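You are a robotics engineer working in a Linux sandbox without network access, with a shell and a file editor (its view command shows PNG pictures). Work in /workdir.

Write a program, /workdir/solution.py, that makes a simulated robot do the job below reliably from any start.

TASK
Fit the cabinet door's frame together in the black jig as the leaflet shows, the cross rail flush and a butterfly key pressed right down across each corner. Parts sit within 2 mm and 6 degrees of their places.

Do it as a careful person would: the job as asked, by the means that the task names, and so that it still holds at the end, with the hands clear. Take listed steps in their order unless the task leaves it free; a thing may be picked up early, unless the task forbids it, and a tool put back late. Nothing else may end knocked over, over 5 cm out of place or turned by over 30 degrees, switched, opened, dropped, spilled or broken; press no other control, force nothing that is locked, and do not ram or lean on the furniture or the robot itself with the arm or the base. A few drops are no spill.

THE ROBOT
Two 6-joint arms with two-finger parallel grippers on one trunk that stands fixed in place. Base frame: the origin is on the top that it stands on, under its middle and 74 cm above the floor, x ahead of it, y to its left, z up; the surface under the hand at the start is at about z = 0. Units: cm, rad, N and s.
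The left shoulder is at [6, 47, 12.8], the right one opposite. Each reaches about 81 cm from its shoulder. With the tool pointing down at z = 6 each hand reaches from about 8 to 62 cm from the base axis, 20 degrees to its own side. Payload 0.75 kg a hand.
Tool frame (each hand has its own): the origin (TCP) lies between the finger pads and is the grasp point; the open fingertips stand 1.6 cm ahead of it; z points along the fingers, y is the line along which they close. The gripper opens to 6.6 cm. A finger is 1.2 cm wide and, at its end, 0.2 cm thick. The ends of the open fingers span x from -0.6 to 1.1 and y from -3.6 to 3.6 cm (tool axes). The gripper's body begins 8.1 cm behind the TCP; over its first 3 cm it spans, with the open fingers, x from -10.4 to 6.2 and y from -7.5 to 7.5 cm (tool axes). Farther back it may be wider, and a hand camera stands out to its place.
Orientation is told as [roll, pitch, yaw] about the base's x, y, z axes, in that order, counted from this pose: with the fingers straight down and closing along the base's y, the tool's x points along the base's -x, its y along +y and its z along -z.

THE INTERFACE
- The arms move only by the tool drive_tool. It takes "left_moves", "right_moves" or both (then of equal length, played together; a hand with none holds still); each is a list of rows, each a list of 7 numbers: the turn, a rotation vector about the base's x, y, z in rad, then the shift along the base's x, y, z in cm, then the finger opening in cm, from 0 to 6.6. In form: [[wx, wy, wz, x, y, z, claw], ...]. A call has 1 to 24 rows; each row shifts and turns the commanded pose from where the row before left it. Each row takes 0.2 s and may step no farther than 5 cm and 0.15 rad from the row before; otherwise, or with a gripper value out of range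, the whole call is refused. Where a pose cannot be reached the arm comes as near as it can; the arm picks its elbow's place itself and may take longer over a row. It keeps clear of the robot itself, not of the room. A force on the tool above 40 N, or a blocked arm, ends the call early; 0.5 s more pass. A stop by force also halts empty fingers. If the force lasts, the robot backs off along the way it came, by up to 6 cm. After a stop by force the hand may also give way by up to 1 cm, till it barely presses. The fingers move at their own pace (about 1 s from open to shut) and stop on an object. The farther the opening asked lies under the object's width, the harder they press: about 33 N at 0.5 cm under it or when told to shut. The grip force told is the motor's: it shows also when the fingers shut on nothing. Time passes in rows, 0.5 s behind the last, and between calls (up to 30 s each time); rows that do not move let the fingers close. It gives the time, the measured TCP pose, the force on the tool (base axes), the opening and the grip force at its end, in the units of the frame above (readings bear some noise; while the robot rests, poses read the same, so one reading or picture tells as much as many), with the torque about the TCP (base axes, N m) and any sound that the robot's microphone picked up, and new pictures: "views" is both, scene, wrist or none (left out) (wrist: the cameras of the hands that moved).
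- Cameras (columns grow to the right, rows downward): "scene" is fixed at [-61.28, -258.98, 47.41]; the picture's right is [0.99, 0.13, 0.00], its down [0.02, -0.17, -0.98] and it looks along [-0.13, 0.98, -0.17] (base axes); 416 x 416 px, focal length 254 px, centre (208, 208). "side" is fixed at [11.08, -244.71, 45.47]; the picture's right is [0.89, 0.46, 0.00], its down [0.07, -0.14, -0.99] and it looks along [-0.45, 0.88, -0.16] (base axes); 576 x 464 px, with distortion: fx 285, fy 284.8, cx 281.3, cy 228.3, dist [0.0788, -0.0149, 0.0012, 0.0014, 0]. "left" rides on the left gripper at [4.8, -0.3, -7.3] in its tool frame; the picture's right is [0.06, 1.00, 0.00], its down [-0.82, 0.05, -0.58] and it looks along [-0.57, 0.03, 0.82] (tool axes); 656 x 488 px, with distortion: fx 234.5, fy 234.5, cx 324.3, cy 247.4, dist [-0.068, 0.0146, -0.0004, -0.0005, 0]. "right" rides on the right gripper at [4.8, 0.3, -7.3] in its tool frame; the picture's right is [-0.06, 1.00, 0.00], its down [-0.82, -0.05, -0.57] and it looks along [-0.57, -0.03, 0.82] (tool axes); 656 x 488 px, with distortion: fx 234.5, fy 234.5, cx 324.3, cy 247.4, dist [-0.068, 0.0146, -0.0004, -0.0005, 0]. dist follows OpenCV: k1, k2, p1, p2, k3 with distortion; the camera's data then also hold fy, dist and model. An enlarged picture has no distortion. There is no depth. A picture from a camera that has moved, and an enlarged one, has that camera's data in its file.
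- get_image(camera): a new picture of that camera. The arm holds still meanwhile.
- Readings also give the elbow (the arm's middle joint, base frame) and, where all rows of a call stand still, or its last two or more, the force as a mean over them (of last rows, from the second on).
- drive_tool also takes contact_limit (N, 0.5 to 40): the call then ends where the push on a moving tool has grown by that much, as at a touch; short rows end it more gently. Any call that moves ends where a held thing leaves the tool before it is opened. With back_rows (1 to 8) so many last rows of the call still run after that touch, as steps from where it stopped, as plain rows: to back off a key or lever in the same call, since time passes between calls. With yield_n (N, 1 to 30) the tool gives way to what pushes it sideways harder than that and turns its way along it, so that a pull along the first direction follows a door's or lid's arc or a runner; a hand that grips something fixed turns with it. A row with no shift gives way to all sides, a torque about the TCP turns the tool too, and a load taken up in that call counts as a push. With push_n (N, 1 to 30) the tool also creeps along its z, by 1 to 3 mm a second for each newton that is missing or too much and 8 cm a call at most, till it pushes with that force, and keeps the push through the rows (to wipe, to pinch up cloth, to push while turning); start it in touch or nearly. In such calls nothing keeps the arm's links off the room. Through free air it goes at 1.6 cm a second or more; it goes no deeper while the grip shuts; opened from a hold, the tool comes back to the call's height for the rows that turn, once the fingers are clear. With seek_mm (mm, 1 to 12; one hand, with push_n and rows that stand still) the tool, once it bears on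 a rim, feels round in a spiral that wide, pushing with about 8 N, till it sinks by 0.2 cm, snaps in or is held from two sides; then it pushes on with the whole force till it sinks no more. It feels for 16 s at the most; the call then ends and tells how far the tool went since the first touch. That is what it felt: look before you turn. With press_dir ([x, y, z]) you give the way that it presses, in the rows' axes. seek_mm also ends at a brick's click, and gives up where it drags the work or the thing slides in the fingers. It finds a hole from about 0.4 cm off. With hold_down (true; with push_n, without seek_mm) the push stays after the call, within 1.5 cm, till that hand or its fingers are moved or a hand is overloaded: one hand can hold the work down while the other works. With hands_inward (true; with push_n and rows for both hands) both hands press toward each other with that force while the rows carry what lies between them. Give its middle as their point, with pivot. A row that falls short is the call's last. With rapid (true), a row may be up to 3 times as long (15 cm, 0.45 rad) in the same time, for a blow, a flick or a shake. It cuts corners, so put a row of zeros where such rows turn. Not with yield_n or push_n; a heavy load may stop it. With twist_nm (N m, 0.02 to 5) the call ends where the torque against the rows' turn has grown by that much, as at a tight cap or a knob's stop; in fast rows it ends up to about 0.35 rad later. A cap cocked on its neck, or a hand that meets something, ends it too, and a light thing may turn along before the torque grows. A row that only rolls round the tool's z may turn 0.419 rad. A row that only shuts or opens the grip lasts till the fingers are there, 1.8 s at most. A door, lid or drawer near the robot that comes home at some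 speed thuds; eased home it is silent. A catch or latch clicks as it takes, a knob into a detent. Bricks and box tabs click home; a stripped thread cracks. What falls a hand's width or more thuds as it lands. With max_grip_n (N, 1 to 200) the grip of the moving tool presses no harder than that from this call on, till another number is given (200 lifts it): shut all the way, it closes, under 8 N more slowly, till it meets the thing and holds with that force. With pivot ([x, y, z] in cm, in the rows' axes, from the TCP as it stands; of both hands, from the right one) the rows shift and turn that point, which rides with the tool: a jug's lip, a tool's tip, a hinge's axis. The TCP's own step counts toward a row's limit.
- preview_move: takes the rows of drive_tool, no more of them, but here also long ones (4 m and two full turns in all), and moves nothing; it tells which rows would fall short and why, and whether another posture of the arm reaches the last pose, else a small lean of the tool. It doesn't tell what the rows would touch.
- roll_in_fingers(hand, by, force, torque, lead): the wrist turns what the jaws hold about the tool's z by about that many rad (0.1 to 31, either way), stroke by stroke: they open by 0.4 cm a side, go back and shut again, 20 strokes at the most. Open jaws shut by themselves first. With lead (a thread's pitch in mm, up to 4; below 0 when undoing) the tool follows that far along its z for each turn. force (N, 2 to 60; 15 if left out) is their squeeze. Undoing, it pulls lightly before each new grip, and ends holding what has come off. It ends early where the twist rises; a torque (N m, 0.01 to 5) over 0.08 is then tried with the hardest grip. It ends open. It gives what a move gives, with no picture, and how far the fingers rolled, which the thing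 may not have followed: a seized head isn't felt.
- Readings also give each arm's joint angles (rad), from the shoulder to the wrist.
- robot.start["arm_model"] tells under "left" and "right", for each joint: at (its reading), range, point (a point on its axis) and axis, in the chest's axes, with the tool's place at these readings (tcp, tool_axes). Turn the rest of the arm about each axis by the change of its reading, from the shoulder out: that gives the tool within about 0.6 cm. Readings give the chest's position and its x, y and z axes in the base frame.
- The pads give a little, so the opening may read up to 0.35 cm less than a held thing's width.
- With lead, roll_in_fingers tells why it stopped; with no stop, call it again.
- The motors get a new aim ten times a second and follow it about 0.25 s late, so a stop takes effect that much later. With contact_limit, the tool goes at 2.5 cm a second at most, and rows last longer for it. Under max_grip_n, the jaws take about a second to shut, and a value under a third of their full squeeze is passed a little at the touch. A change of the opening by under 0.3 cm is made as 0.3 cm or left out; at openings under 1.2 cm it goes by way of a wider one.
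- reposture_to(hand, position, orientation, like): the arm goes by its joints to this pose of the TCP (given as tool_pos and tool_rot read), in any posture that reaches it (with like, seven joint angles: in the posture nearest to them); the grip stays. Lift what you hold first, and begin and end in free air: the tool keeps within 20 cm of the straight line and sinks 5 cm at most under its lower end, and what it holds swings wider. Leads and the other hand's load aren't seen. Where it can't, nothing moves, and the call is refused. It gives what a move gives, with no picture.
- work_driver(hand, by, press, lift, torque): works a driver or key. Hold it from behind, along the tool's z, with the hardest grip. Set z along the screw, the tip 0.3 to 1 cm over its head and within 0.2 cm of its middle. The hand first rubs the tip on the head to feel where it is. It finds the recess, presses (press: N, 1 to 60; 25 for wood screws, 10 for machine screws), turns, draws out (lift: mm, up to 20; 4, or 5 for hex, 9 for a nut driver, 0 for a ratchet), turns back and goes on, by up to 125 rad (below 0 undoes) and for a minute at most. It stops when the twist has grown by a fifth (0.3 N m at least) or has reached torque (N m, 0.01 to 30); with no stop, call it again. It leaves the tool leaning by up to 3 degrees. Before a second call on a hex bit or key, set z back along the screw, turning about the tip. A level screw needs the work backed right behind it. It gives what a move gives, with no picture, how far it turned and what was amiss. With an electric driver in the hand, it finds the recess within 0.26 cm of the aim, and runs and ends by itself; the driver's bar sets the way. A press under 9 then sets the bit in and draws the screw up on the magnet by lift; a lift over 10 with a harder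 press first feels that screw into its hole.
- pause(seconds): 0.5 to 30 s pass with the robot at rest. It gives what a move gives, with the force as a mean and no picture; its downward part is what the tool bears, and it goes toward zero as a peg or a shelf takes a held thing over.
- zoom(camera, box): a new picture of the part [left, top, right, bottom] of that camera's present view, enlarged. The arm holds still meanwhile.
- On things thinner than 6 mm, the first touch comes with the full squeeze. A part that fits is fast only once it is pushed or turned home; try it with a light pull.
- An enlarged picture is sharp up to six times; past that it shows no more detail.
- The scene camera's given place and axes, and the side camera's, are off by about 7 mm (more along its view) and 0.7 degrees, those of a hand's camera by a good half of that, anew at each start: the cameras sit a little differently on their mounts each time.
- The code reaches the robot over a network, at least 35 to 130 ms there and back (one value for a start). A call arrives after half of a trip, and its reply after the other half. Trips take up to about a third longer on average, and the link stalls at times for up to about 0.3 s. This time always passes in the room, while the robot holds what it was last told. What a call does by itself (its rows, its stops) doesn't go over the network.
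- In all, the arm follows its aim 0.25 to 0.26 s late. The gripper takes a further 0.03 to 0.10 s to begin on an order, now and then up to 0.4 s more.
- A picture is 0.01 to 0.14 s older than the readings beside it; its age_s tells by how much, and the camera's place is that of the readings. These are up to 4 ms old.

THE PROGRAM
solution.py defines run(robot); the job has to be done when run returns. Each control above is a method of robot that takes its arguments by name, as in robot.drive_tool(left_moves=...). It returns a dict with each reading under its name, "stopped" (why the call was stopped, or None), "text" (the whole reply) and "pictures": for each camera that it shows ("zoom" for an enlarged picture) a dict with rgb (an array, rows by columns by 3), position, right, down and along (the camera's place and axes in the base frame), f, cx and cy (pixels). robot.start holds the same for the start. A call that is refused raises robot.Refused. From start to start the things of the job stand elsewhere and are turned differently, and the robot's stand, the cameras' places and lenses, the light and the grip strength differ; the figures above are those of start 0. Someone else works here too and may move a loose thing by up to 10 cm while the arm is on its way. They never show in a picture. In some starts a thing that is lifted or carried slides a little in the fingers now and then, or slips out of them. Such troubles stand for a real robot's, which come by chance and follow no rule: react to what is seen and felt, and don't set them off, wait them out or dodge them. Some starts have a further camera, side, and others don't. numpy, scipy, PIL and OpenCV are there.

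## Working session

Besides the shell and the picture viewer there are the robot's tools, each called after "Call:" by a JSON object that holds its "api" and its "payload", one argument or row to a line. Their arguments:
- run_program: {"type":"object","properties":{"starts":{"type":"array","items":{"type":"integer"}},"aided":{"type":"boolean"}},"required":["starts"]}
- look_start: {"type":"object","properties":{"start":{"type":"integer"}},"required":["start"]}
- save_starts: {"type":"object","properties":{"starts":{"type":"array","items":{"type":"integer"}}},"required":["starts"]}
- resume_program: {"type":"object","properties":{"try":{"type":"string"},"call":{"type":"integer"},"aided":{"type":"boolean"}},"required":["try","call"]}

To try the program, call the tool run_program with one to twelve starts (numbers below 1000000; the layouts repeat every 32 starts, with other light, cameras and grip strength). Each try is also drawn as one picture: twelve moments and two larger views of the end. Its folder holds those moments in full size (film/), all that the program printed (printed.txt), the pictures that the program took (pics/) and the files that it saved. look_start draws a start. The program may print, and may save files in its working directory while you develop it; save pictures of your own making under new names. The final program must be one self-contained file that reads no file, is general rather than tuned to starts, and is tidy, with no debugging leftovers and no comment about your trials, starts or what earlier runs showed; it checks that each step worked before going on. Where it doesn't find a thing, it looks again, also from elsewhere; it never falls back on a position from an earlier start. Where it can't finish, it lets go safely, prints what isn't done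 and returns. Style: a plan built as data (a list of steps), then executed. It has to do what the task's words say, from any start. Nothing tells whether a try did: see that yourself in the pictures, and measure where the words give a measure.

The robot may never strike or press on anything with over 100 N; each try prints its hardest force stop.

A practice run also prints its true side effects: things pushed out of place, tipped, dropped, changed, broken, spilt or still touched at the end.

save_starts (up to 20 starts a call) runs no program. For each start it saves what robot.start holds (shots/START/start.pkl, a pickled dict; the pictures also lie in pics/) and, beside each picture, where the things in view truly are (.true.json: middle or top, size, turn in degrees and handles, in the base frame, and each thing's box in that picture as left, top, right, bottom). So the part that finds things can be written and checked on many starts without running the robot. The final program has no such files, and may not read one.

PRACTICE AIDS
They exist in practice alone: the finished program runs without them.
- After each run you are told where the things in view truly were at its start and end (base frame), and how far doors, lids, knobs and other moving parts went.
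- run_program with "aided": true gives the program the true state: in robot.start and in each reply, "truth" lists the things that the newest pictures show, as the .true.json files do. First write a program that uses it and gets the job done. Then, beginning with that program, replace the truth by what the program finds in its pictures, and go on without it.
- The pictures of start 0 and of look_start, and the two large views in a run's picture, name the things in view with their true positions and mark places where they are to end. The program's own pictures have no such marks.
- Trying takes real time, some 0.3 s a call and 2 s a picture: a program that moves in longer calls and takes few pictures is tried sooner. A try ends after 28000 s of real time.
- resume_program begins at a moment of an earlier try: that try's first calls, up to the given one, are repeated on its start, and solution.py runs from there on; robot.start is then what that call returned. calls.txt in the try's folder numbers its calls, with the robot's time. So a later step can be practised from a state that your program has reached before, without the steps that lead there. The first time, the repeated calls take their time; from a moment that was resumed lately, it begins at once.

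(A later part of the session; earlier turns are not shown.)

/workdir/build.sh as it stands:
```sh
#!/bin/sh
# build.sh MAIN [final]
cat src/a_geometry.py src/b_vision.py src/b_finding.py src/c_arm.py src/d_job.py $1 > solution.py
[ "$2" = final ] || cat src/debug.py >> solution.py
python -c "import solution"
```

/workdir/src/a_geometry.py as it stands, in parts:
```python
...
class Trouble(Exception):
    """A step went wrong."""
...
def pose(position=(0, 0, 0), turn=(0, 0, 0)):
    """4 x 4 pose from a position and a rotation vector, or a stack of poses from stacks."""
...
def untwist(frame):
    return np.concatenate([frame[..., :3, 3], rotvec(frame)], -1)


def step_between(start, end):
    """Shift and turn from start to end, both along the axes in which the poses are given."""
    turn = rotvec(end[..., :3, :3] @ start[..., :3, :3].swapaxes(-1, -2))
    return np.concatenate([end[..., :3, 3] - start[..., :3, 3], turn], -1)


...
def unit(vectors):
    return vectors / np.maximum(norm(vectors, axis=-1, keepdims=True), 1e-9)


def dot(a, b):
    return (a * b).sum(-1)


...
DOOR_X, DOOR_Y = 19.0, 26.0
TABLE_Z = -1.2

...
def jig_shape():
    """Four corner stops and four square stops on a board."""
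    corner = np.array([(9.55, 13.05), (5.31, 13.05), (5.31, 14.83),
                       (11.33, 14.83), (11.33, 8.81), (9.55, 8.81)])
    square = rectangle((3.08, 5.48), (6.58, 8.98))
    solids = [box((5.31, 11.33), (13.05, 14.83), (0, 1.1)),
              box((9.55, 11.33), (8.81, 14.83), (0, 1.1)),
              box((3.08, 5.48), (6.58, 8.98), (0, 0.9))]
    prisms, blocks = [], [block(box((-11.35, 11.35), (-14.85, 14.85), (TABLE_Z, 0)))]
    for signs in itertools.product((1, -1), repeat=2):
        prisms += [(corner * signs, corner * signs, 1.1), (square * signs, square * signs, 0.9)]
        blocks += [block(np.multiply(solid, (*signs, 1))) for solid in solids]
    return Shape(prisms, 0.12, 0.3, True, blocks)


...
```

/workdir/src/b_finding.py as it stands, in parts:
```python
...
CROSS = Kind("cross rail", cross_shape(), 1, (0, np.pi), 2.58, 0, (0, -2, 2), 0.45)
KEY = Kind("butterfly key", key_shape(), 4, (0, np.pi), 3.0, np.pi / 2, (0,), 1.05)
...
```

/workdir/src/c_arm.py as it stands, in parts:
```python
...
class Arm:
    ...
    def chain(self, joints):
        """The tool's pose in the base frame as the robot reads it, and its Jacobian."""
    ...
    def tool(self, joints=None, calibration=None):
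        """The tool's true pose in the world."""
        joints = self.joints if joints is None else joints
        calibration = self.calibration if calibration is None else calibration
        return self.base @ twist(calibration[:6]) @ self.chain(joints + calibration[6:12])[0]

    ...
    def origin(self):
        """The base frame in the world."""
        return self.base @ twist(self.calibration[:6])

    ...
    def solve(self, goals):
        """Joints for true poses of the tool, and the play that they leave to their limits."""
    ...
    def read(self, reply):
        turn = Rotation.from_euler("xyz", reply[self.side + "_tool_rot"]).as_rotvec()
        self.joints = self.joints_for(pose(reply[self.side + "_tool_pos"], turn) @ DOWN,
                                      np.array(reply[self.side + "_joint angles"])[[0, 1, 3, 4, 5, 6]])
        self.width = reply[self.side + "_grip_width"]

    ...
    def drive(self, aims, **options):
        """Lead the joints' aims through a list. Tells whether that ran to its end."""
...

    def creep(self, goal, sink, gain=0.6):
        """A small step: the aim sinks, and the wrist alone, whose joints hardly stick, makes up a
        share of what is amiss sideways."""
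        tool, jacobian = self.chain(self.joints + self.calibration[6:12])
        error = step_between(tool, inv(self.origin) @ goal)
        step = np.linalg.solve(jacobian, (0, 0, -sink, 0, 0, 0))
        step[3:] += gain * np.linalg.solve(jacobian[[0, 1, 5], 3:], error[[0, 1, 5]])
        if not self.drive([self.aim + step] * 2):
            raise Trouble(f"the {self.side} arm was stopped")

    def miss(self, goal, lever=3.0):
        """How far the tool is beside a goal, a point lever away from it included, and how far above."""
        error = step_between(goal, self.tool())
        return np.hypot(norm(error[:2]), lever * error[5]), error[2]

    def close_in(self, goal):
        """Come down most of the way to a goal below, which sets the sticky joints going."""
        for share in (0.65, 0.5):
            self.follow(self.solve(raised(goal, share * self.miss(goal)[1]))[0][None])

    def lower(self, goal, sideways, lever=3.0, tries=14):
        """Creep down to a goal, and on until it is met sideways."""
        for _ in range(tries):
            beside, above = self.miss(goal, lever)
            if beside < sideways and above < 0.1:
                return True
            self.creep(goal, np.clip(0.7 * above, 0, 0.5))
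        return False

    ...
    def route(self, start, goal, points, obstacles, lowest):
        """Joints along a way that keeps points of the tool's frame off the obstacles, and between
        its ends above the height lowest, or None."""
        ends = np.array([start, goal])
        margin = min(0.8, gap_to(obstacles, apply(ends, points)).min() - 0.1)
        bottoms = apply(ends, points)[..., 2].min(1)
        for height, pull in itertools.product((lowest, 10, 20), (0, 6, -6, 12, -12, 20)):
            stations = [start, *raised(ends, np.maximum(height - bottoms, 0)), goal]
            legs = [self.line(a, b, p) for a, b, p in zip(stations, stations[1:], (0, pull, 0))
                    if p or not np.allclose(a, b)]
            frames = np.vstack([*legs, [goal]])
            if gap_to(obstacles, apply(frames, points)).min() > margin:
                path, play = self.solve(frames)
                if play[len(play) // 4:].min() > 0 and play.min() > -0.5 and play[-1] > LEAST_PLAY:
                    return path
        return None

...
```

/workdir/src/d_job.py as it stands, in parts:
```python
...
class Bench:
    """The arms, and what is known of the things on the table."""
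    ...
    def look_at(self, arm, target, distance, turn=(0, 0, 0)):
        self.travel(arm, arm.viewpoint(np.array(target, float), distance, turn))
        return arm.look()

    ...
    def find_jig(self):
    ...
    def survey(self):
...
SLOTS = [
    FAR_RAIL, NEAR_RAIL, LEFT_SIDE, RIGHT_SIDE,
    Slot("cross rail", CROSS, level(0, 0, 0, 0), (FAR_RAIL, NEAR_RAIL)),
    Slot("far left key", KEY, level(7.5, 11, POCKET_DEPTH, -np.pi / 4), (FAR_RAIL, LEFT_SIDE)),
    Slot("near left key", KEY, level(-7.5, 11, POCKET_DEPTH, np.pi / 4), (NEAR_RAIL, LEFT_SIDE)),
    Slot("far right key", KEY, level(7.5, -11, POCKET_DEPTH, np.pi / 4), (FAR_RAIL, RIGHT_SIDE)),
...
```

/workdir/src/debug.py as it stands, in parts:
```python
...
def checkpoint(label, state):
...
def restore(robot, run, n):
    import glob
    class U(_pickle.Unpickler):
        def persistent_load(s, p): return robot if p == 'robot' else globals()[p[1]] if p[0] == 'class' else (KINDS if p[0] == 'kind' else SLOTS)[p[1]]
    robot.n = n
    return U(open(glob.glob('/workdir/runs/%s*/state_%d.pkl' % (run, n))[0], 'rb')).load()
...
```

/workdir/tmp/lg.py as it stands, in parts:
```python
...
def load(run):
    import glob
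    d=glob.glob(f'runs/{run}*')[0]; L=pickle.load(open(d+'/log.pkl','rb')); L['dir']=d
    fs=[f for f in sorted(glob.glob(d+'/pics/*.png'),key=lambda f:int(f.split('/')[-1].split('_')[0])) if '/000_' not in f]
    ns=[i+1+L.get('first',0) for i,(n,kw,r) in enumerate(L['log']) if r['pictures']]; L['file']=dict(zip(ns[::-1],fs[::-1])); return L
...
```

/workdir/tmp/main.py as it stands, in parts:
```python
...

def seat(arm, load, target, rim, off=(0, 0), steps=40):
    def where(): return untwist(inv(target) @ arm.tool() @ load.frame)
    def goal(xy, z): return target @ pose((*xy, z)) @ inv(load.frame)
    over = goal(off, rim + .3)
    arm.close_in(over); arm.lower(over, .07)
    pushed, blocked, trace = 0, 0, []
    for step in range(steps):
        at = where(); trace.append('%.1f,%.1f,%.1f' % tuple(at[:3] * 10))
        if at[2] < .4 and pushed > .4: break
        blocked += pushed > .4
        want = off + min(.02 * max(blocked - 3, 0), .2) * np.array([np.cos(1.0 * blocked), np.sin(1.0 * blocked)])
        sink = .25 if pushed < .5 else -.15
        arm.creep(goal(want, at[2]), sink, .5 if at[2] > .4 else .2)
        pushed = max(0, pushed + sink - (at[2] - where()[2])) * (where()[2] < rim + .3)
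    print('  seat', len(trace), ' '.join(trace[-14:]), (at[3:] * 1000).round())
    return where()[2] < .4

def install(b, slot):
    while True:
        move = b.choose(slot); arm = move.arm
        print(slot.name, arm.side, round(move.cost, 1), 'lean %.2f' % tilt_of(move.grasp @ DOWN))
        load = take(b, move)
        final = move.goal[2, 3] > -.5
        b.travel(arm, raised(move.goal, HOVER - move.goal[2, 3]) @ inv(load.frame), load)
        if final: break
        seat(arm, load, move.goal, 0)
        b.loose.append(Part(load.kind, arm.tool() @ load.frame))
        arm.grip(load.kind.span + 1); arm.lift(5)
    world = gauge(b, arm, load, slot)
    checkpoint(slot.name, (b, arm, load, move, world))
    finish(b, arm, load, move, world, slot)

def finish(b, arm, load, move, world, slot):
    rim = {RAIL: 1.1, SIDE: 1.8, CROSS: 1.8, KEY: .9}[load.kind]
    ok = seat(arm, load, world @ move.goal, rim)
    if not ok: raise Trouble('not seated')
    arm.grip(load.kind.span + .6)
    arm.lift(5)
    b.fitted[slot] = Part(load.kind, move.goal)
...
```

```bash
cd /workdir; python - <<'E'
p='src/a_geometry.py'; s=open(p).read()
s=s.replace("TABLE_Z = -1.2","TABLE_Z = -1.5").replace("(0, 1.1))","(0, 1.0))").replace("(0, 0.9))]","(0, 0.8))]").replace("corner * signs, 1.1), (square * signs, square * signs, 0.9)","corner * signs, 1.0), (square * signs, square * signs, 0.8)")
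open(p,'w').write(s)
p='src/c_arm.py'; s=open(p).read()
i=s.index("    def creep(self"); j=s.index("    def miss(self")
s=s[:i]+'''    def creep(self, shift, sink, turn=0.0):
        """A small step of the aim: down, and sideways by the wrist alone, which hardly sticks."""
        jacobian = self.chain(self.joints + self.calibration[6:12])[1]
        step = np.linalg.solve(jacobian, (0, 0, -sink, 0, 0, 0))
        step[3:] += np.linalg.solve(jacobian[[0, 1, 5], 3:], (*shift @ self.origin[:2, :2], turn))
        if not self.drive([self.aim + step] * 2):
            raise Trouble(f"the {self.side} arm was stopped")

'''+s[j:]
s=s.replace('''            self.creep(goal, np.clip(0.7 * above, 0, 0.5))
''','''            error = 0.6 * step_between(self.tool(), goal)
            self.creep(error[:2], np.clip(0.7 * above, 0, 0.5), error[5])
''')
open(p,'w').write(s)
p='tmp/main0.py'; s=open(p).read()
i=s.index("def seat("); j=s.index("def install(")
s=s[:i]+'''def seat(arm, load, target, rim, off=(0, 0), steps=50):
    def where(): return untwist(inv(target) @ arm.tool() @ load.frame)
    over = target @ pose((*off, rim + .3)) @ inv(load.frame)
    arm.close_in(over); arm.lower(over, .07)
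    tight = np.array([1., 0]) if load.kind in (KEY, CROSS) else np.array([0, -1.]); other = tight[::-1]
    spots = itertools.cycle([off + .15 * (a * tight + c * other) for a, c in ((1, 0), (-1, 0), (0, 1), (0, -1), (1, .6), (-1, .6), (1, -.6), (-1, -.6))])
    pushed, lead, want, trace = 0, np.zeros(2), None, []
    for step in range(steps):
        at = where(); trace.append('%.1f,%.1f,%.1f%s' % (*at[:3] * 10, '' if want is None else '*'))
        if at[2] < .3 and pushed > .4: break
        if pushed < .4 and want is None or at[2] < .3:
            shift = .5 * (off - at[:2]) * (norm(lead) < .3) - (at[2] < .3) * lead
        else:
            shift = 0
            if want is None or norm(lead) > .9 or dot(want - at[:2], way) < .03:
                want = next(spots); way = unit(want - at[:2]); shift = -lead
            shift = shift + .2 * unit(want - at[:2])
        sink = np.clip(.55 - pushed, -.2, .25)
        arm.creep(target[:2, :2] @ shift, sink)
        moved = where() - at; free = where()[2] > rim + .25
        pushed = 0 if free else max(0, pushed + sink + moved[2])
        lead = 0 * lead if free else lead + shift - moved[:2]
    print('  seat', len(trace), ' '.join(trace[-16:]), (at[3:] * 1000).round())
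    return where()[2] < .3

'''+s[j:]
s=s.replace("RAIL: 1.1,","RAIL: 1.0,")
open(p,'w').write(s)
E
cat tmp/main0.py - > tmp/main.py <<'E'
def run(robot):
    b = Bench(robot)
    b.find_jig(); b.survey(); checkpoint('surveyed', b)
    for slot in SLOTS: install(b, slot)
    b.look_at(b.arms[1], (0, 0, 0), 22)
E
./build.sh tmp/main.py
```

```text
(no output)
```

Call:
{"api": "run_program", "payload": {
  "starts": [0],
  "aided": true
}}

```text
start 0: the program ran to its end; ended at 163 s after 105 calls; force stops 0; side effects: none; picture: runs/024_start0/film.png
truly, at the start (base frame, cm): long maple rail middle [34.6, 17.5, 0.9], turned 175.0 degrees; long maple rail middle [37.6, 25.2, 0.9], turned 1.0 degrees; short maple side middle [28.0, -26.0, 0.9], turned -5.0 degrees; short maple side middle [39.4, -33.7, 0.9], turned 172.0 degrees; walnut cross rail middle [28.7, 37.5, 0.9], turned 178.0 degrees; walnut butterfly key middle [25.3, -38.2, 1.0], turned 110.0 degrees; walnut butterfly key middle [22.2, -44.6, 1.0], turned 51.0 degrees; walnut butterfly key middle [35.6, -47.4, 1.0], turned 120.0 degrees; walnut butterfly key middle [43.2, -39.6, 1.0], turned 5.0 degrees; cabinet door leaflet middle [62.0, -3.3, 13.3], turned -89.0 degrees
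truly, at the end (base frame, cm): long maple rail middle [34.6, 17.5, 0.9], turned 175.0 degrees; long maple rail middle [43.5, -5.1, 2.4], turned 90.0 degrees; short maple side middle [28.0, -26.0, 0.9], turned -5.0 degrees; short maple side middle [39.4, -33.7, 0.9], turned 172.0 degrees; walnut cross rail middle [28.7, 37.5, 0.9], turned 178.0 degrees; walnut butterfly key middle [25.3, -38.2, 1.0], turned 110.0 degrees; walnut butterfly key middle [22.2, -44.6, 1.0], turned 51.0 degrees; walnut butterfly key middle [35.6, -47.4, 1.0], turned 120.0 degrees; walnut butterfly key middle [43.2, -39.6, 1.0], turned 5.0 degrees; cabinet door leaflet middle [62.0, -3.3, 13.3], turned -89.0 degrees; maple guide bar middle [29.5, -87.0, 0.9], turned 0.0 degrees
spot 0.89 [34.2   -4.6    1.3    0.     0.     0.105]
found 9 tall 2
== checkpoint surveyed call 67
far rail left 2.0 lean 0.30
pre long rail 0.95 241 [ 0.112  0.095 -0.075  0.     0.002  0.   ]
  at grasp [0.027 0.027 0.038] width 3.93
  held 0.91 176 [-0.032  0.048  0.038 -0.003 -0.001 -0.001]
  jig 0.85 61 [-0.04   0.098 -0.038 -0.     0.     0.002]
== checkpoint far rail call 86
  seat 10 0.5,0.0,7.3 0.2,-0.0,7.3 -0.5,0.3,6.8 -1.6,0.1,6.6* -2.1,0.1,6.1* -2.5,0.2,4.9* -2.4,0.2,4.8* -2.6,0.8,3.9* -2.4,0.4,1.3* -2.5,0.4,0.8* [-1.  0.  3.]
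near rail left 0.6 lean 0.15
Traceback (most recent call last):
  File "solution.py", line 1123, in run
    try: _run(rec)
         ~~~~^^^^^
  File "solution.py", line 1084, in run
    for slot in SLOTS: install(b, slot)
                       ~~~~~~~^^^^^^^^^
  File "solution.py", line 1063, in install
    load = take(b, move)
  File "solution.py", line 995, in take
    b.travel(arm, raised(part.frame, HOVER - part.frame[2, 3] - kind.grip_height) @ move.grasp)
    ~~~~~~~~^^^^^^^^^^^^^^^^^^^^^^^^^^^^^^^^^^^^^^^^^^^^^^^^^^^^^^^^^^^^^^^^^^^^^^^^^^^^^^^^^^^
  File "solution.py", line 842, in travel
    self.go(arm, goal, load)
    ~~~~~~~^^^^^^^^^^^^^^^^^
  File "solution.py", line 848, in go
    raise Trouble(f"the {arm.side} arm finds no way")
<run_path>.Trouble: the left arm finds no way
calls 105 real 94 s, cpu 12 s
```

```bash
cd /workdir; head -c -2400 runs/024_start0/printed.txt
```

```text
(no output)
```

```bash
cd /workdir; sed -i 's/itertools.product((lowest, 10, 20), (0, 6/itertools.product((lowest, 4, 10, 20), (0, 6/' src/c_arm.py; cat tmp/main0.py - > tmp/main.py <<'E'
def run(robot):
    b, arm, load, move, world = restore(robot, '024', 86)
    finish(b, arm, load, move, world, SLOTS[0])
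    for slot in SLOTS[1:]: install(b, slot)
    b.look_at(b.arms[1], (0, 0, 0), 22)
E
./build.sh tmp/main.py
```

```text
(no output)
```

Call:
{"api": "resume_program", "payload": {
  "try": "024_start0",
  "call": 86
}}

```text
start 0: the program ran to its end; ended at 364 s after 182 calls; force stops 0; side effects: door rail is still touched; picture: runs/025_start0/film.png
truly, at the start (base frame, cm): long maple rail middle [34.6, 17.5, 0.9], turned 175.0 degrees; long maple rail middle [37.6, 25.2, 0.9], turned 1.0 degrees; short maple side middle [28.0, -26.0, 0.9], turned -5.0 degrees; short maple side middle [39.4, -33.7, 0.9], turned 172.0 degrees; walnut cross rail middle [28.7, 37.5, 0.9], turned 178.0 degrees; walnut butterfly key middle [25.3, -38.2, 1.0], turned 110.0 degrees; walnut butterfly key middle [22.2, -44.6, 1.0], turned 51.0 degrees; walnut butterfly key middle [35.6, -47.4, 1.0], turned 120.0 degrees; walnut butterfly key middle [43.2, -39.6, 1.0], turned 5.0 degrees; cabinet door leaflet middle [62.0, -3.3, 13.3], turned -89.0 degrees
truly, at the end (base frame, cm): long maple rail middle [37.3, 25.1, 0.9], turned 172.0 degrees; long maple rail middle [43.5, -4.9, 2.4], turned 90.0 degrees; short maple side middle [35.9, -16.3, 3.9], turned 0.0 degrees; short maple side middle [36.0, 6.0, 2.4], turned -180.0 degrees; walnut cross rail middle [28.7, 37.5, 0.9], turned 178.0 degrees; walnut butterfly key middle [25.3, -38.2, 1.0], turned 110.0 degrees; walnut butterfly key middle [22.2, -44.6, 1.0], turned 51.0 degrees; walnut butterfly key middle [35.6, -47.4, 1.0], turned 120.0 degrees; walnut butterfly key middle [43.2, -39.6, 1.0], turned 5.0 degrees; worn sanding sleeve middle [38.0, 61.0, 12.4], turned -90.0 degrees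; cabinet door leaflet middle [62.0, -3.3, 13.3], turned -89.0 degrees; new sanding sleeve middle [31.0, 43.5, 3.8], turned -90.0 degrees; blue scrap tray middle [34.0, 83.5, 1.8], turned -90.0 degrees
  seat 11 0.8,-0.3,8.4 0.4,-0.3,8.3 -0.9,-0.0,8.3 -1.2,0.0,7.3* -1.8,0.0,6.5* -1.9,-0.0,5.3* -2.0,-0.0,5.3* -1.9,-0.1,4.9* -2.1,0.9,3.6* -0.2,0.8,0.4* -0.6,0.3,0.7* [  0. -10.  -0.]
near rail left 0.6 lean 0.15
pre long rail 0.95 258 [-0.06   0.08  -0.077 -0.001 -0.001 -0.001]
  at grasp [ 0.026  0.022 -0.068] width 0.0
  held 0.58 45 [-0.004 -0.096  0.176  0.003  0.105 -0.041]
  jig 1.0 40 [-0.007 -0.109 -0.006 -0.    -0.001  0.001]
== checkpoint near rail call 123
  seat 8 0.4,0.0,13.7 0.3,-0.0,11.0 -0.2,-0.3,7.8 0.2,0.4,5.1 -0.9,0.7,2.6 -0.8,1.1,0.8 -0.9,1.0,0.1 -0.9,1.0,0.2 [8. 3. 0.]
left side right 1.9 lean 0.30
pre short side 0.89 228 [ 0.054  0.017  0.067 -0.002  0.001  0.001]
  at grasp [ 0.04  -0.004 -0.048] width 3.89
  held 0.82 168 [ 0.167  0.057 -0.056  0.004 -0.004  0.003]
  jig 0.98 95 [ 0.032 -0.027  0.014 -0.001 -0.002  0.001]
== checkpoint left side call 156
  seat 38 0.5,-1.5,16.0* 1.7,2.1,13.7* 1.4,1.0,13.8* 0.1,-1.1,14.0* -0.1,-2.8,10.9* -0.5,-2.2,9.5* 0.5,0.7,9.1* 0.6,1.6,6.0* 0.6,1.5,6.4* 0.1,0.5,6.4* 0.1,0.3,5.1* 0.0,0.1,4.5* -0.1,-0.1,4.5* -0.1,-0.1,4.3* 1.0,0.8,0.2* 1.5,0.8,0.3* [-7.  6. -1.]
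right side right 0.0 lean 0.00
pre short side 0.88 211 [ 0.001  0.041 -0.009 -0.001  0.003 -0.002]
  at grasp [-0.064 -0.026 -0.005] width 3.89
  held 0.66 163 [ 0.045  0.08  -0.526  0.01  -0.013  0.003]
  jig 0.92 77 [-0.068 -0.051  0.109 -0.003  0.004  0.   ]
== checkpoint right side call 213
  seat 50 -1.4,0.5,13.9* -2.0,-0.4,14.0* -1.2,0.2,14.0* 1.6,-0.8,13.8* 0.0,-0.5,14.0* -1.7,-2.2,13.9* -2.8,-0.7,14.0* 0.2,2.2,14.0* -0.3,1.2,14.1* 0.9,-0.5,13.8* 0.6,-1.4,14.2* -0.3,0.3,14.0* 1.3,2.2,14.1* 1.2,1.6,13.6* -0.4,-0.9,13.7* 1.3,-1.3,13.9* [  3. -17.   2.]
Traceback (most recent call last):
  File "solution.py", line 1123, in run
    try: _run(rec)
         ~~~~^^^^^
  File "solution.py", line 1084, in run
    for slot in SLOTS[1:]: install(b, slot)
                           ~~~~~~~^^^^^^^^^
  File "solution.py", line 1072, in install
    finish(b, arm, load, move, world, slot)
    ~~~~~~^^^^^^^^^^^^^^^^^^^^^^^^^^^^^^^^^
  File "solution.py", line 1077, in finish
    if not ok: raise Trouble('not seated')
               ^^^^^^^^^^^^^^^^^^^^^^^^^^^
<run_path>.Trouble: not seated
calls 268 real 113 s, cpu 3 s
```

```bash
cd /workdir; head -c -2400 runs/025_start0/printed.txt
```

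```text
(no output)
```

```bash
cd /workdir && ls && wc -l src/*.py tmp/main0.py && cat build.sh && cat src/a_geometry.py
```

```text
build.sh
dev
pics
runs
shots
solution.py
src
start0
tmp
  268 src/a_geometry.py
  104 src/b_finding.py
  154 src/b_vision.py
  266 src/c_arm.py
  198 src/d_job.py
   66 src/debug.py
   90 tmp/main0.py
 1146 total
#!/bin/sh
# build.sh MAIN [final]
cat src/a_geometry.py src/b_vision.py src/b_finding.py src/c_arm.py src/d_job.py $1 > solution.py
[ "$2" = final ] || cat src/debug.py >> solution.py
python -c "import solution"
"""Fit a cabinet door's frame together in its jig.

The jig's frame serves as the world: its origin is the middle of the jig's floor, x runs along the
door's short sides and y along its long rails. Lengths are in cm, angles in rad.

Both arms are first calibrated on the jig through their hand cameras. The parts are found in a top
view made of those cameras' pictures, and measured by fitting their edges.
"""
import itertools
from dataclasses import dataclass

import cv2
import numpy as np
from numpy.linalg import inv, norm
from scipy.optimize import least_squares
from scipy.spatial import ConvexHull
from scipy.spatial.transform import Rotation

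UP = np.array([0.0, 0.0, 1.0])


class Trouble(Exception):
    """A step went wrong."""


# ---------------------------------------------------------------------------------------- poses

def pose(position=(0, 0, 0), turn=(0, 0, 0)):
    """4 x 4 pose from a position and a rotation vector, or a stack of poses from stacks."""
    position, turn = np.broadcast_arrays(np.array(position, float), np.array(turn, float))
    result = np.zeros(position.shape[:-1] + (4, 4))
    turns = Rotation.from_rotvec(turn.reshape(-1, 3).copy()).as_matrix()
    result[..., :3, :3] = turns.reshape(position.shape + (3,))
    result[..., :3, 3] = position
    result[..., 3, 3] = 1
    return result


def level(x, y, z, yaw):
    return pose((x, y, z), UP * yaw)


def raised(frame, height):
    return pose(np.multiply.outer(height, UP)) @ frame


def rotvec(matrix):
    turns = Rotation.from_matrix(matrix[..., :3, :3].reshape(-1, 3, 3)).as_rotvec()
    return turns.reshape(matrix.shape[:-2] + (3,))


def twist(vector):
    return pose(vector[..., :3], vector[..., 3:])


def untwist(frame):
    return np.concatenate([frame[..., :3, 3], rotvec(frame)], -1)


def step_between(start, end):
    """Shift and turn from start to end, both along the axes in which the poses are given."""
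    turn = rotvec(end[..., :3, :3] @ start[..., :3, :3].swapaxes(-1, -2))
    return np.concatenate([end[..., :3, 3] - start[..., :3, 3], turn], -1)


def apply(frame, points):
    return np.asarray(points) @ frame[..., :3, :3].swapaxes(-1, -2) + frame[..., None, :3, 3]


def unit(vectors):
    return vectors / np.maximum(norm(vectors, axis=-1, keepdims=True), 1e-9)


def dot(a, b):
    return (a * b).sum(-1)


def wrap(angle):
    return (angle + np.pi) % (2 * np.pi) - np.pi


def yaw_of(frame):
    return np.arctan2(-frame[..., 0, 1], frame[..., 1, 1])


def tilt_of(frame):
    return np.arccos(np.clip(frame[..., 2, 2], -1, 1))


DOWN = pose(turn=(0, np.pi, 0))


# --------------------------------------------------------------------------------------- shapes

def block(corners):
    """A convex body as its bounding planes."""
    return np.unique(ConvexHull(corners).equations.round(6), axis=0)


def box(xs, ys, zs):
    return list(itertools.product(xs, ys, zs))


def lattice(*ranges):
    """Points that fill a box."""
    return box(*(np.linspace(low, high, int((high - low) / 3) + 2) for low, high in ranges))


def octagon(radius):
    angles = np.arange(8) * np.pi / 4
    return radius * np.c_[np.cos(angles), np.sin(angles)]


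def upright(outline, bottom, top):
    return block([(*corner, z) for corner in outline for z in (bottom, top)])


def rectangle(xs, ys):
    return np.array([(xs[0], ys[0]), (xs[1], ys[0]), (xs[1], ys[1]), (xs[0], ys[1])])


def mirrored(outline):
    """Complete the half of an outline that has x > 0."""
    outline = np.array(outline, float)
    return np.vstack([outline, outline[::-1] * (-1, 1)])


def ring(outline, z):
    """The corners of an outline, anticlockwise at height z, and the normals of its sides."""
    corners = np.c_[outline, np.full(len(outline), z)]
    if np.cross(corners, np.roll(corners, -1, 0))[:, 2].sum() < 0:
        corners = corners[::-1]
    ends = np.roll(corners, -1, 0)
    return corners, ends, np.cross(unit(ends - corners), UP)


class Shape:
    """Upright prisms (foot outline, top outline, height), kept as points along their edges, each
    with the normals of its two faces, and as convex blocks that hide and obstruct things."""

    def __init__(self, prisms, bevel, spacing, pale, blocks=None):
        edges = []
        for foot, top, height in prisms:
            edges += [(a, b, n, UP) for a, b, n in zip(*ring(top, height))]
            corners, ends, normals = ring(foot, 0)
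            for a, b, n, before in zip(corners, ends, normals, np.roll(normals, 1, 0)):
                edges.append((a, b, n, -UP))
                if np.cross(before, n)[2] > 0.6:
                    edges.append((a, a + height * UP, n, before))
        samples = []
        for a, b, first, second in edges:
            count = int(norm(b - a) / spacing)
            for share in np.arange(1, count) / count:
                samples.append((a + share * (b - a), unit(b - a), first, second))
        self.points, self.along, self.first, self.second = np.array(samples).swapaxes(0, 1)
        self.on_top = self.second[:, 2] > 0.5
        self.tops = [np.array(top, float) for _, top, _ in prisms]
        self.height = max(height for _, _, height in prisms)
        self.bevel, self.pale = bevel, pale
        self.blocks = blocks or [upright(top, 0, height) for _, top, height in prisms]

    def edges_from(self, eye):
        """Where the rounded edges appear from eye, the way across them, which of them stand out,
        and which have the top, being better lit, paler than what lies beyond."""
        sight = unit(eye - self.points)
        first, second = dot(self.first, sight), dot(self.second, sight)
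        across = unit(np.cross(self.along, sight))
        middle = self.first + self.second
        outward = across * np.sign(dot(across, middle))[:, None]
        bulge = np.where(((first > 0) & (second > 0))[:, None], unit(middle), outward)
        core = self.points - self.bevel * middle / (1 + dot(self.first, self.second))[:, None]
        off_top = np.where(dot(across, self.first) < 0, -1, 1)[:, None]
        return (core + self.bevel * bulge, across * off_top, np.maximum(first, second) > 0.25,
                self.on_top & (self.pale | (first > 0.1)))


THICKNESS, WIDTH, POCKET_DEPTH = 1.8, 4.0, 0.9
DOOR_X, DOOR_Y = 19.0, 26.0
TABLE_Z = -1.5


def mitred_shape(length, socket):
    """A rail or side along x with its outer edge at -y and half a key pocket in each mitre."""
    half = WIDTH / 2
    tip, heel = (length / 2, -half), (length / 2 - WIDTH, half)
    along, inward = unit(np.array([-1.0, 1.0])), unit(np.array([-1.0, -1.0]))
    pocket = [np.add(tip, heel) / 2 + a * along + b * inward
              for a, b in ((-0.525, 0), (-0.95, 1.53), (0.95, 1.53), (0.525, 0))]
    dovetail = [(0.855, half), (1.355, half - 2.01)] if socket else []
    top = mirrored([tip, *pocket, heel, *dovetail])
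    return Shape([(mirrored([tip, heel]), top, THICKNESS)], 0.05, 0.2, True)


def cross_shape():
    top = mirrored([(5.45, -1.29), (5.45, -0.78), (7.45, -1.29),
                    (7.45, 1.29), (5.45, 0.78), (5.45, 1.29)])
    return Shape([(rectangle((-5.45, 5.45), (-1.29, 1.29)), top, THICKNESS)], 0.04, 0.2, False)


def key_shape():
    outline = [(1.5, -0.855), (1.5, 0.855), (0, 0.445), (-1.5, 0.855), (-1.5, -0.855), (0, -0.445)]
    return Shape([(outline, outline, 2.0)], 0.03, 0.12, False)


def jig_shape():
    """Four corner stops and four square stops on a board."""
    corner = np.array([(9.55, 13.05), (5.31, 13.05), (5.31, 14.83),
                       (11.33, 14.83), (11.33, 8.81), (9.55, 8.81)])
    square = rectangle((3.08, 5.48), (6.58, 8.98))
    solids = [box((5.31, 11.33), (13.05, 14.83), (0, 1.0)),
              box((9.55, 11.33), (8.81, 14.83), (0, 1.0)),
              box((3.08, 5.48), (6.58, 8.98), (0, 0.8))]
    prisms, blocks = [], [block(box((-11.35, 11.35), (-14.85, 14.85), (TABLE_Z, 0)))]
    for signs in itertools.product((1, -1), repeat=2):
        prisms += [(corner * signs, corner * signs, 1.0), (square * signs, square * signs, 0.8)]
        blocks += [block(np.multiply(solid, (*signs, 1))) for solid in solids]
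    return Shape(prisms, 0.12, 0.3, True, blocks)


JIG = jig_shape()


def placed_blocks(blocks, frame):
    return [planes @ inv(frame) for planes in blocks]


def gap_to(blocks, points):
    """A lower bound on each point's distance from the nearest block; below 0 inside."""
    gaps = np.full(points.shape[:-1], np.inf)
    for planes in blocks:
        gaps = np.minimum(gaps, (points @ planes[:, :3].T + planes[:, 3]).max(-1))
    return gaps


def hidden_by(blocks, points, eye):
    """Which points have a block between them and the eye."""
    hidden = np.zeros(len(points), bool)
    for planes in blocks:
        here = points @ planes[:, :3].T + planes[:, 3]
        there = planes[:, :3] @ eye + planes[:, 3]
        crossing = here / np.where(here == there, 1e-9, here - there)
        enters = np.where(here > 0, np.where(there > 0, 2, crossing), 0).max(1)
        leaves = np.where((here <= 0) & (there > 0), crossing, 1).min(1)
        hidden |= (enters < leaves) & (leaves * norm(eye - points, axis=1) > 0.15)
    return hidden


def finger_corners(opening, side, margin=0.0):
    """One finger, in the tool's frame."""
    inner = opening / 2 - margin
    tip = box((-0.2 - margin, 0.9 + margin), (inner, opening / 2 + 0.2 + margin), [1.6 + margin])
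    root = box((-1.4 - margin, 3.65 + margin), (inner, opening / 2 + 2.0 + margin), [-7.3])
    return np.array(tip + root) * (1, side, 1)




TIP = np.array([0.35, 0, 1.6])
PALM = [*lattice((-2.5, 4), (-7.5, 7.5), (-11, -7.5)), *lattice((-10.4, 6.2), (-2.2, 2.2), (-13, -7.2)),
        *lattice((-4, 4), (-4, 4), (-24, -16))]


def hand_points(opening):
    """Points all over the hand, in the tool's frame."""
    fingers = np.array([finger_corners(opening, side) for side in (1, -1)])
    tips, roots = fingers[:, :4].reshape(-1, 3), fingers[:, 4:].reshape(-1, 3)
    shares = (0, 0.07, 0.15, 0.25, 0.4, 0.6, 0.8)
    return np.vstack([PALM] + [tips + share * (roots - tips) for share in shares])
```

```bash
cd /workdir && cat src/b_vision.py src/b_finding.py
```

```text
# --------------------------------------------------------------------------------------- vision

def camera_pose(picture):
    axes = np.column_stack([picture["right"], picture["down"], picture["along"]])
    return pose(picture["position"], rotvec(axes))


class View:
    """A picture from a hand's camera, placed in the world by that arm's calibration."""

    def __init__(self, arm, picture):
        self.arm, self.width = arm, arm.width
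        self.joints = arm.joints_for(camera_pose(picture) @ inv(arm.mount), arm.joints)
        self.image = cv2.GaussianBlur(picture["rgb"].astype(np.float32), (0, 0), 0.7)
        self.focal = picture["f"]
        self.centre = np.array([picture["cx"], picture["cy"]]) - 0.5
        self.distortion = picture.get("dist", np.zeros(5))
        self.refresh()

    def refresh(self):
        self.tool, self.camera = self.arm.tool(self.joints), self.arm.camera(self.joints)
        self.eye = self.camera[:3, 3]

    def project(self, points):
        local = (points - self.eye) @ self.camera[:3, :3]
        ray = local[..., :2] / np.maximum(local[..., 2:], 0.1)
        r2, xy = dot(ray, ray)[..., None], ray[..., :1] * ray[..., 1:]
        k1, k2, p1, p2, k3 = self.distortion
        bent = (ray * (1 + r2 * (k1 + r2 * (k2 + r2 * k3)))
                + 2 * xy * (p1, p2) + (r2 + 2 * ray ** 2) * (p2, p1))
        return self.focal * bent + self.centre

    def colours(self, points):
        """The colours at a table (rows x columns x 3) of points."""
        pixels = self.project(points).astype(np.float32)
        return cv2.remap(self.image, pixels, None, cv2.INTER_LINEAR, borderMode=cv2.BORDER_REPLICATE)

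    def shows(self, points, screens=(), margin=0.25):
        """Which points are in the picture, clear of the fingers and of the blocks in screens."""
        pixels = self.project(points)
        shown = ((pixels > 4) & (pixels < np.subtract(self.image.shape[1::-1], 5))).all(1)
        fingers = [block(apply(self.tool, finger_corners(self.width, side, margin)))
                   for side in (1, -1)]
        shown[shown] = ~hidden_by([*fingers, *screens], points[shown], self.eye)
        return shown

    def match(self, shape, frame, screens, radius):
        """Look across each visible edge point of a shape for the step in colour that it makes.

        Gives the points and the ways across (in the shape's frame), how far off the steps are,
        how strong they are, and the size of a pixel there."""
        points, across, facing, paler = shape.edges_from(apply(inv(frame), self.eye)[0])
        chosen = facing & (shape.on_top | (radius < 0.35))
        chosen[chosen] = self.shows(apply(frame, points[chosen]), screens)
        points, across, along = points[chosen], across[chosen], shape.along[chosen]
        if not len(points):
            return points, across, *np.zeros((3, 0))
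        pixel = (apply(frame, points) - self.eye) @ self.camera[:3, 2] / self.focal
        reach = np.maximum(radius, 1.5 * pixel)[:, None]
        shares = np.linspace(-1, 1, 25)
        offsets, half = reach * shares, np.maximum(pixel[:, None], reach / 12)

        def profile(distances):
            line = points[:, None] + across[:, None] * distances[..., None]
            return sum(self.colours(apply(frame, line + (side * along)[:, None]))
                       for side in (-0.06, 0, 0.06)) / 3

        inner, outer = profile(offsets - half), profile(offsets + half)
        step = (inner - outer) / (20 + (inner + outer).mean((1, 2), keepdims=True) / 2)
        light = step.mean(2, keepdims=True)
        strength = norm(light + 2.5 * (step - light), axis=2)
        strength[paler[chosen]] *= light[paler[chosen], :, 0] > 0
        before, here, after = strength[:, :-2], strength[:, 1:-1], strength[:, 2:]
        peaks = here * (here >= before) * (here > after)
        merit = np.minimum(peaks, 0.2 + 0.2 * peaks) * np.exp(-shares[1:-1] ** 2)
        best = np.arange(len(points)), merit.argmax(1)
        between = (before - after)[best] / np.minimum(2 * (before - 2 * here + after)[best], -1e-6)
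        found = offsets[:, 1:-1][best] + np.clip(between, -0.5, 0.5) * reach[:, 0] / 12
        return points, across, found, peaks[best], pixel


@dataclass
class Fit:
    frame: np.ndarray        # the shape's pose
    information: np.ndarray  # inverse covariance of a twist in the shape's frame
    score: float             # the share of its visible edge points that the pictures bear out
    count: int               # how many edge points are visible


def fit(shape, start, views, spread, radii, screens=()):
    """Move a shape from start, where it lies to within spread (a twist), onto the pictured edges,
    looking for them within each of the radii in turn."""
    prior, frame = np.diag(1 / np.square(spread)), start
    for radius in radii:
        points, across, found, strength, pixel = (
            np.concatenate(column) for column in
            zip(*(view.match(shape, frame, screens, radius) for view in views)))
        jacobian = np.c_[across, np.cross(points, across)]
        noise = np.hypot(0.5 * pixel, max(0.02, 0.2 * radius))
        so_far, change = untwist(inv(start) @ frame), np.zeros(6)
        for loose in (4, 3, 2, 1.5, 1.5):
            misfit = (found - jacobian @ change) / noise
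            weights = (strength > 0.03) / (1 + (misfit / loose) ** 2) ** 2 / (4 * noise ** 2)
            information = jacobian.T @ (weights[:, None] * jacobian)
            change = np.linalg.solve(information + prior,
                                     jacobian.T @ (weights * found) - prior @ so_far)
        frame = frame @ twist(change)
    agrees = (strength > 0.05) & (abs(found - jacobian @ change) < 1.3 * noise)
    return Fit(frame, information, agrees.sum() / max(len(agrees), 1), len(agrees))


class Grid:
    """Square cells on a level plane; a map over them has y down its rows and x along them."""

    def __init__(self, low, high, z, cell):
        xs, ys = (np.arange(a, b, cell) for a, b in zip(low[:2], high[:2]))
        self.points = np.dstack([*np.meshgrid(xs, ys), np.full((len(ys), len(xs)), z)])
        self.cell = cell

    def paint(self, view, screens=()):
        """What a view shows of the plane, and where it shows it."""
        shown = view.shows(self.points.reshape(-1, 3), screens).reshape(self.points.shape[:2])
        return view.colours(self.points), shown

    def stencil(self, outlines, yaw, radius, scale=1.0):
        """The outlines turned by yaw, filled in on a square of cells."""
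        size = int(radius / self.cell)
        stencil = np.zeros((2 * size + 1, 2 * size + 1), np.uint8)
        turn = level(0, 0, 0, yaw)[:2, :2] * scale / self.cell
        corners = [np.round((outline @ turn.T + size) * 16).astype(np.int32) for outline in outlines]
        return cv2.fillPoly(stencil, corners, 1, shift=4).astype(np.float32)


def spot_jig(view, around):
    """Where the jig's pattern of pale stops on a dark board best fits a view, and how well."""
    grid = Grid(around - 45, around + 45, around[2], 0.4)
    colours, shown = grid.paint(view)
    light = np.log(colours.mean(2) + 10)
    light = np.where(shown, np.clip(light - np.median(light[shown]), -0.4, 0.4), 0)
    light = cv2.GaussianBlur(light.astype(np.float32), (0, 0), 1.2)
    best = (-np.inf, None)
    for yaw, scale in itertools.product(np.arange(-15, 15) * np.pi / 30, (0.9, 1.0, 1.1)):
        stops = grid.stencil(JIG.tops, yaw, 21, scale)
        board = grid.stencil([rectangle((-11.3, 11.3), (-14.8, 14.8))], yaw, 21, scale) * (1 - stops)
        near = cv2.dilate(stops, np.ones((9, 9))) * board
        kernel = 2 * stops / stops.sum() - board / board.sum() - near / near.sum()
        scores = cv2.filter2D(light, -1, kernel, borderType=cv2.BORDER_CONSTANT)
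        if scores.max() > best[0]:
            spot = grid.points[np.unravel_index(scores.argmax(), scores.shape)]
            spot = view.eye + (spot - view.eye) / scale
            best = (scores.max(), level(*(spot - JIG.height * UP), yaw))
    return best




# ------------------------------------------------------------------------------- finding things

@dataclass(eq=False)
class Kind:
    name: str
    shape: Shape
    count: int
    turns: tuple      # the turns about the vertical that leave it the same
    span: float       # its width between the fingers
    grip_yaw: float   # of the hand, against the part
    grip_spots: tuple  # where along it the fingers may hold it
    grip_height: float  # of the fingertips over its underside


RAIL = Kind("long rail", mitred_shape(DOOR_Y, True), 2, (0,), WIDTH, 0, (-2, 2, -3.5, 3.5, -5, 5), 0.45)
SIDE = Kind("short side", mitred_shape(DOOR_X, False), 2, (0,), WIDTH, 0, (0, -1.5, 1.5), 0.45)
CROSS = Kind("cross rail", cross_shape(), 1, (0, np.pi), 2.58, 0, (0, -2, 2), 0.45)
KEY = Kind("butterfly key", key_shape(), 4, (0, np.pi), 3.0, np.pi / 2, (0,), 1.05)
KINDS = (RAIL, SIDE, CROSS, KEY)


@dataclass(eq=False)
class Part:
    kind: Kind
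    frame: np.ndarray

    @property
    def blocks(self):
        return placed_blocks(self.kind.shape.blocks, self.frame)

    @property
    def points(self):
        return apply(self.frame, self.kind.shape.points)


class TopView:
    """The table from above, merged from the views that look the most steeply down on each spot."""

    def __init__(self, views, low, high, z):
        self.grid, self.views = Grid(low, high, z, 0.2), views
        total, weights = 0, 1e-9
        for view in views:
            colours, shown = self.grid.paint(view)
            weight = (shown * unit(view.eye - self.grid.points)[..., 2] ** 12)[..., None]
            total, weights = total + colours * weight, weights + weight
        shown = weights[..., 0] > 1e-4
        colours = total / weights
        colours[~shown] = np.median(colours[shown], axis=0)
        table = cv2.medianBlur(colours.astype(np.uint8), 101)
        red, green, blue = np.log((colours + 10) / (table + 10.0)).astype(np.float32).transpose(2, 0, 1)
        self.light = (red + green + blue) / 3
        self.red = 2 * red - green - blue
        self.white = np.log(colours.min(2) + 10).astype(np.float32)

    def spots(self, likeness, outlines, yaws, least):
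        """Scores and poses, best first, at which outlines enclose a patch of high likeness."""
        radius = norm(np.vstack(outlines), axis=1).max() + 1.5
        best, turns = np.zeros((2, *likeness.shape))
        for yaw in yaws:
            inside = self.grid.stencil(outlines, yaw, radius)
            around = cv2.dilate(inside, np.ones((9, 9))) - inside
            scores = cv2.filter2D(likeness, -1, inside / inside.sum() - around / around.sum(),
                                  borderType=cv2.BORDER_CONSTANT)
            turns, best = np.where(scores > best, yaw, turns), np.maximum(scores, best)
        while best.max() > least:
            cell = np.unravel_index(best.argmax(), best.shape)
            yield best[cell], level(*self.grid.points[cell][:2], TABLE_Z, turns[cell])
            best[norm(self.grid.points - self.grid.points[cell], axis=2) < 2.5] = 0

    def parts(self, barred):
        """The loose parts outside the barred blocks, the surest first."""
        maple = np.clip(self.light / 0.3, 0, 1)
        walnut = np.clip(self.red / 0.3, 0, 1) * (self.light < 0.05) * (self.red < 0.6)
        candidates = []
        for kind in KINDS:
            shape = kind.shape
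            yaws = np.arange(0, 2 * np.pi / len(kind.turns), 0.08 if shape.pale else 0.12)
            spots = self.spots(maple if shape.pale else walnut, shape.tops, yaws, 0.4)
            spots = (spot for spot in spots if gap_to(barred, spot[1][:3, 3] + UP) > 0)
            for score, frame in itertools.islice(spots, 8):
                points = Part(kind, frame).points[::5]
                view = max(self.views, key=lambda view: (
                    view.shows(points) * unit(view.eye - points)[:, 2] ** 2).sum())
                seen = fit(shape, frame, [view], (1, 1, 0.1, 0.01, 0.01, 0.1), (0.8, 0.5, 0.3, 0.2))
                if seen.score > 0.65 and score * seen.score > 0.44:
                    candidates.append((score * seen.score, Part(kind, seen.frame)))
        parts = []
        for _, part in sorted(candidates, key=lambda candidate: -candidate[0]):
            taken = [planes for other in parts for planes in other.blocks]
            if (gap_to(taken, part.points) < 0.2).mean() < 0.3:
                parts.append(part)
        return parts

    def tall_things(self):
        """Blocks around the leaflet, found by its white foot behind the jig, and the red sleeve."""
        edge = np.clip((self.white - np.roll(self.white, 6, axis=1)) / 0.15, -1, 1)
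        feet = self.spots(edge, [rectangle((0, 1.2), (-21, 21))], np.arange(-0.3, 0.3, 0.02), 0.5)
        feet = (frame for _, frame in feet if 12.6 < frame[0, 3] < 25)
        wedge = block([(x, y, z) for x, z in ((-1, 0), (12.5, 27), (20, 0)) for y in (-22.5, 22.5)])
        sleeves = self.spots(np.clip(self.red / 0.4 - 1, 0, 1), [octagon(2.2)], [0], 0.4)
        return ([wedge @ inv(frame) for frame in itertools.islice(feet, 1)]
                + [upright(octagon(3.4), 0, 8) @ inv(frame) for _, frame in sleeves])
```

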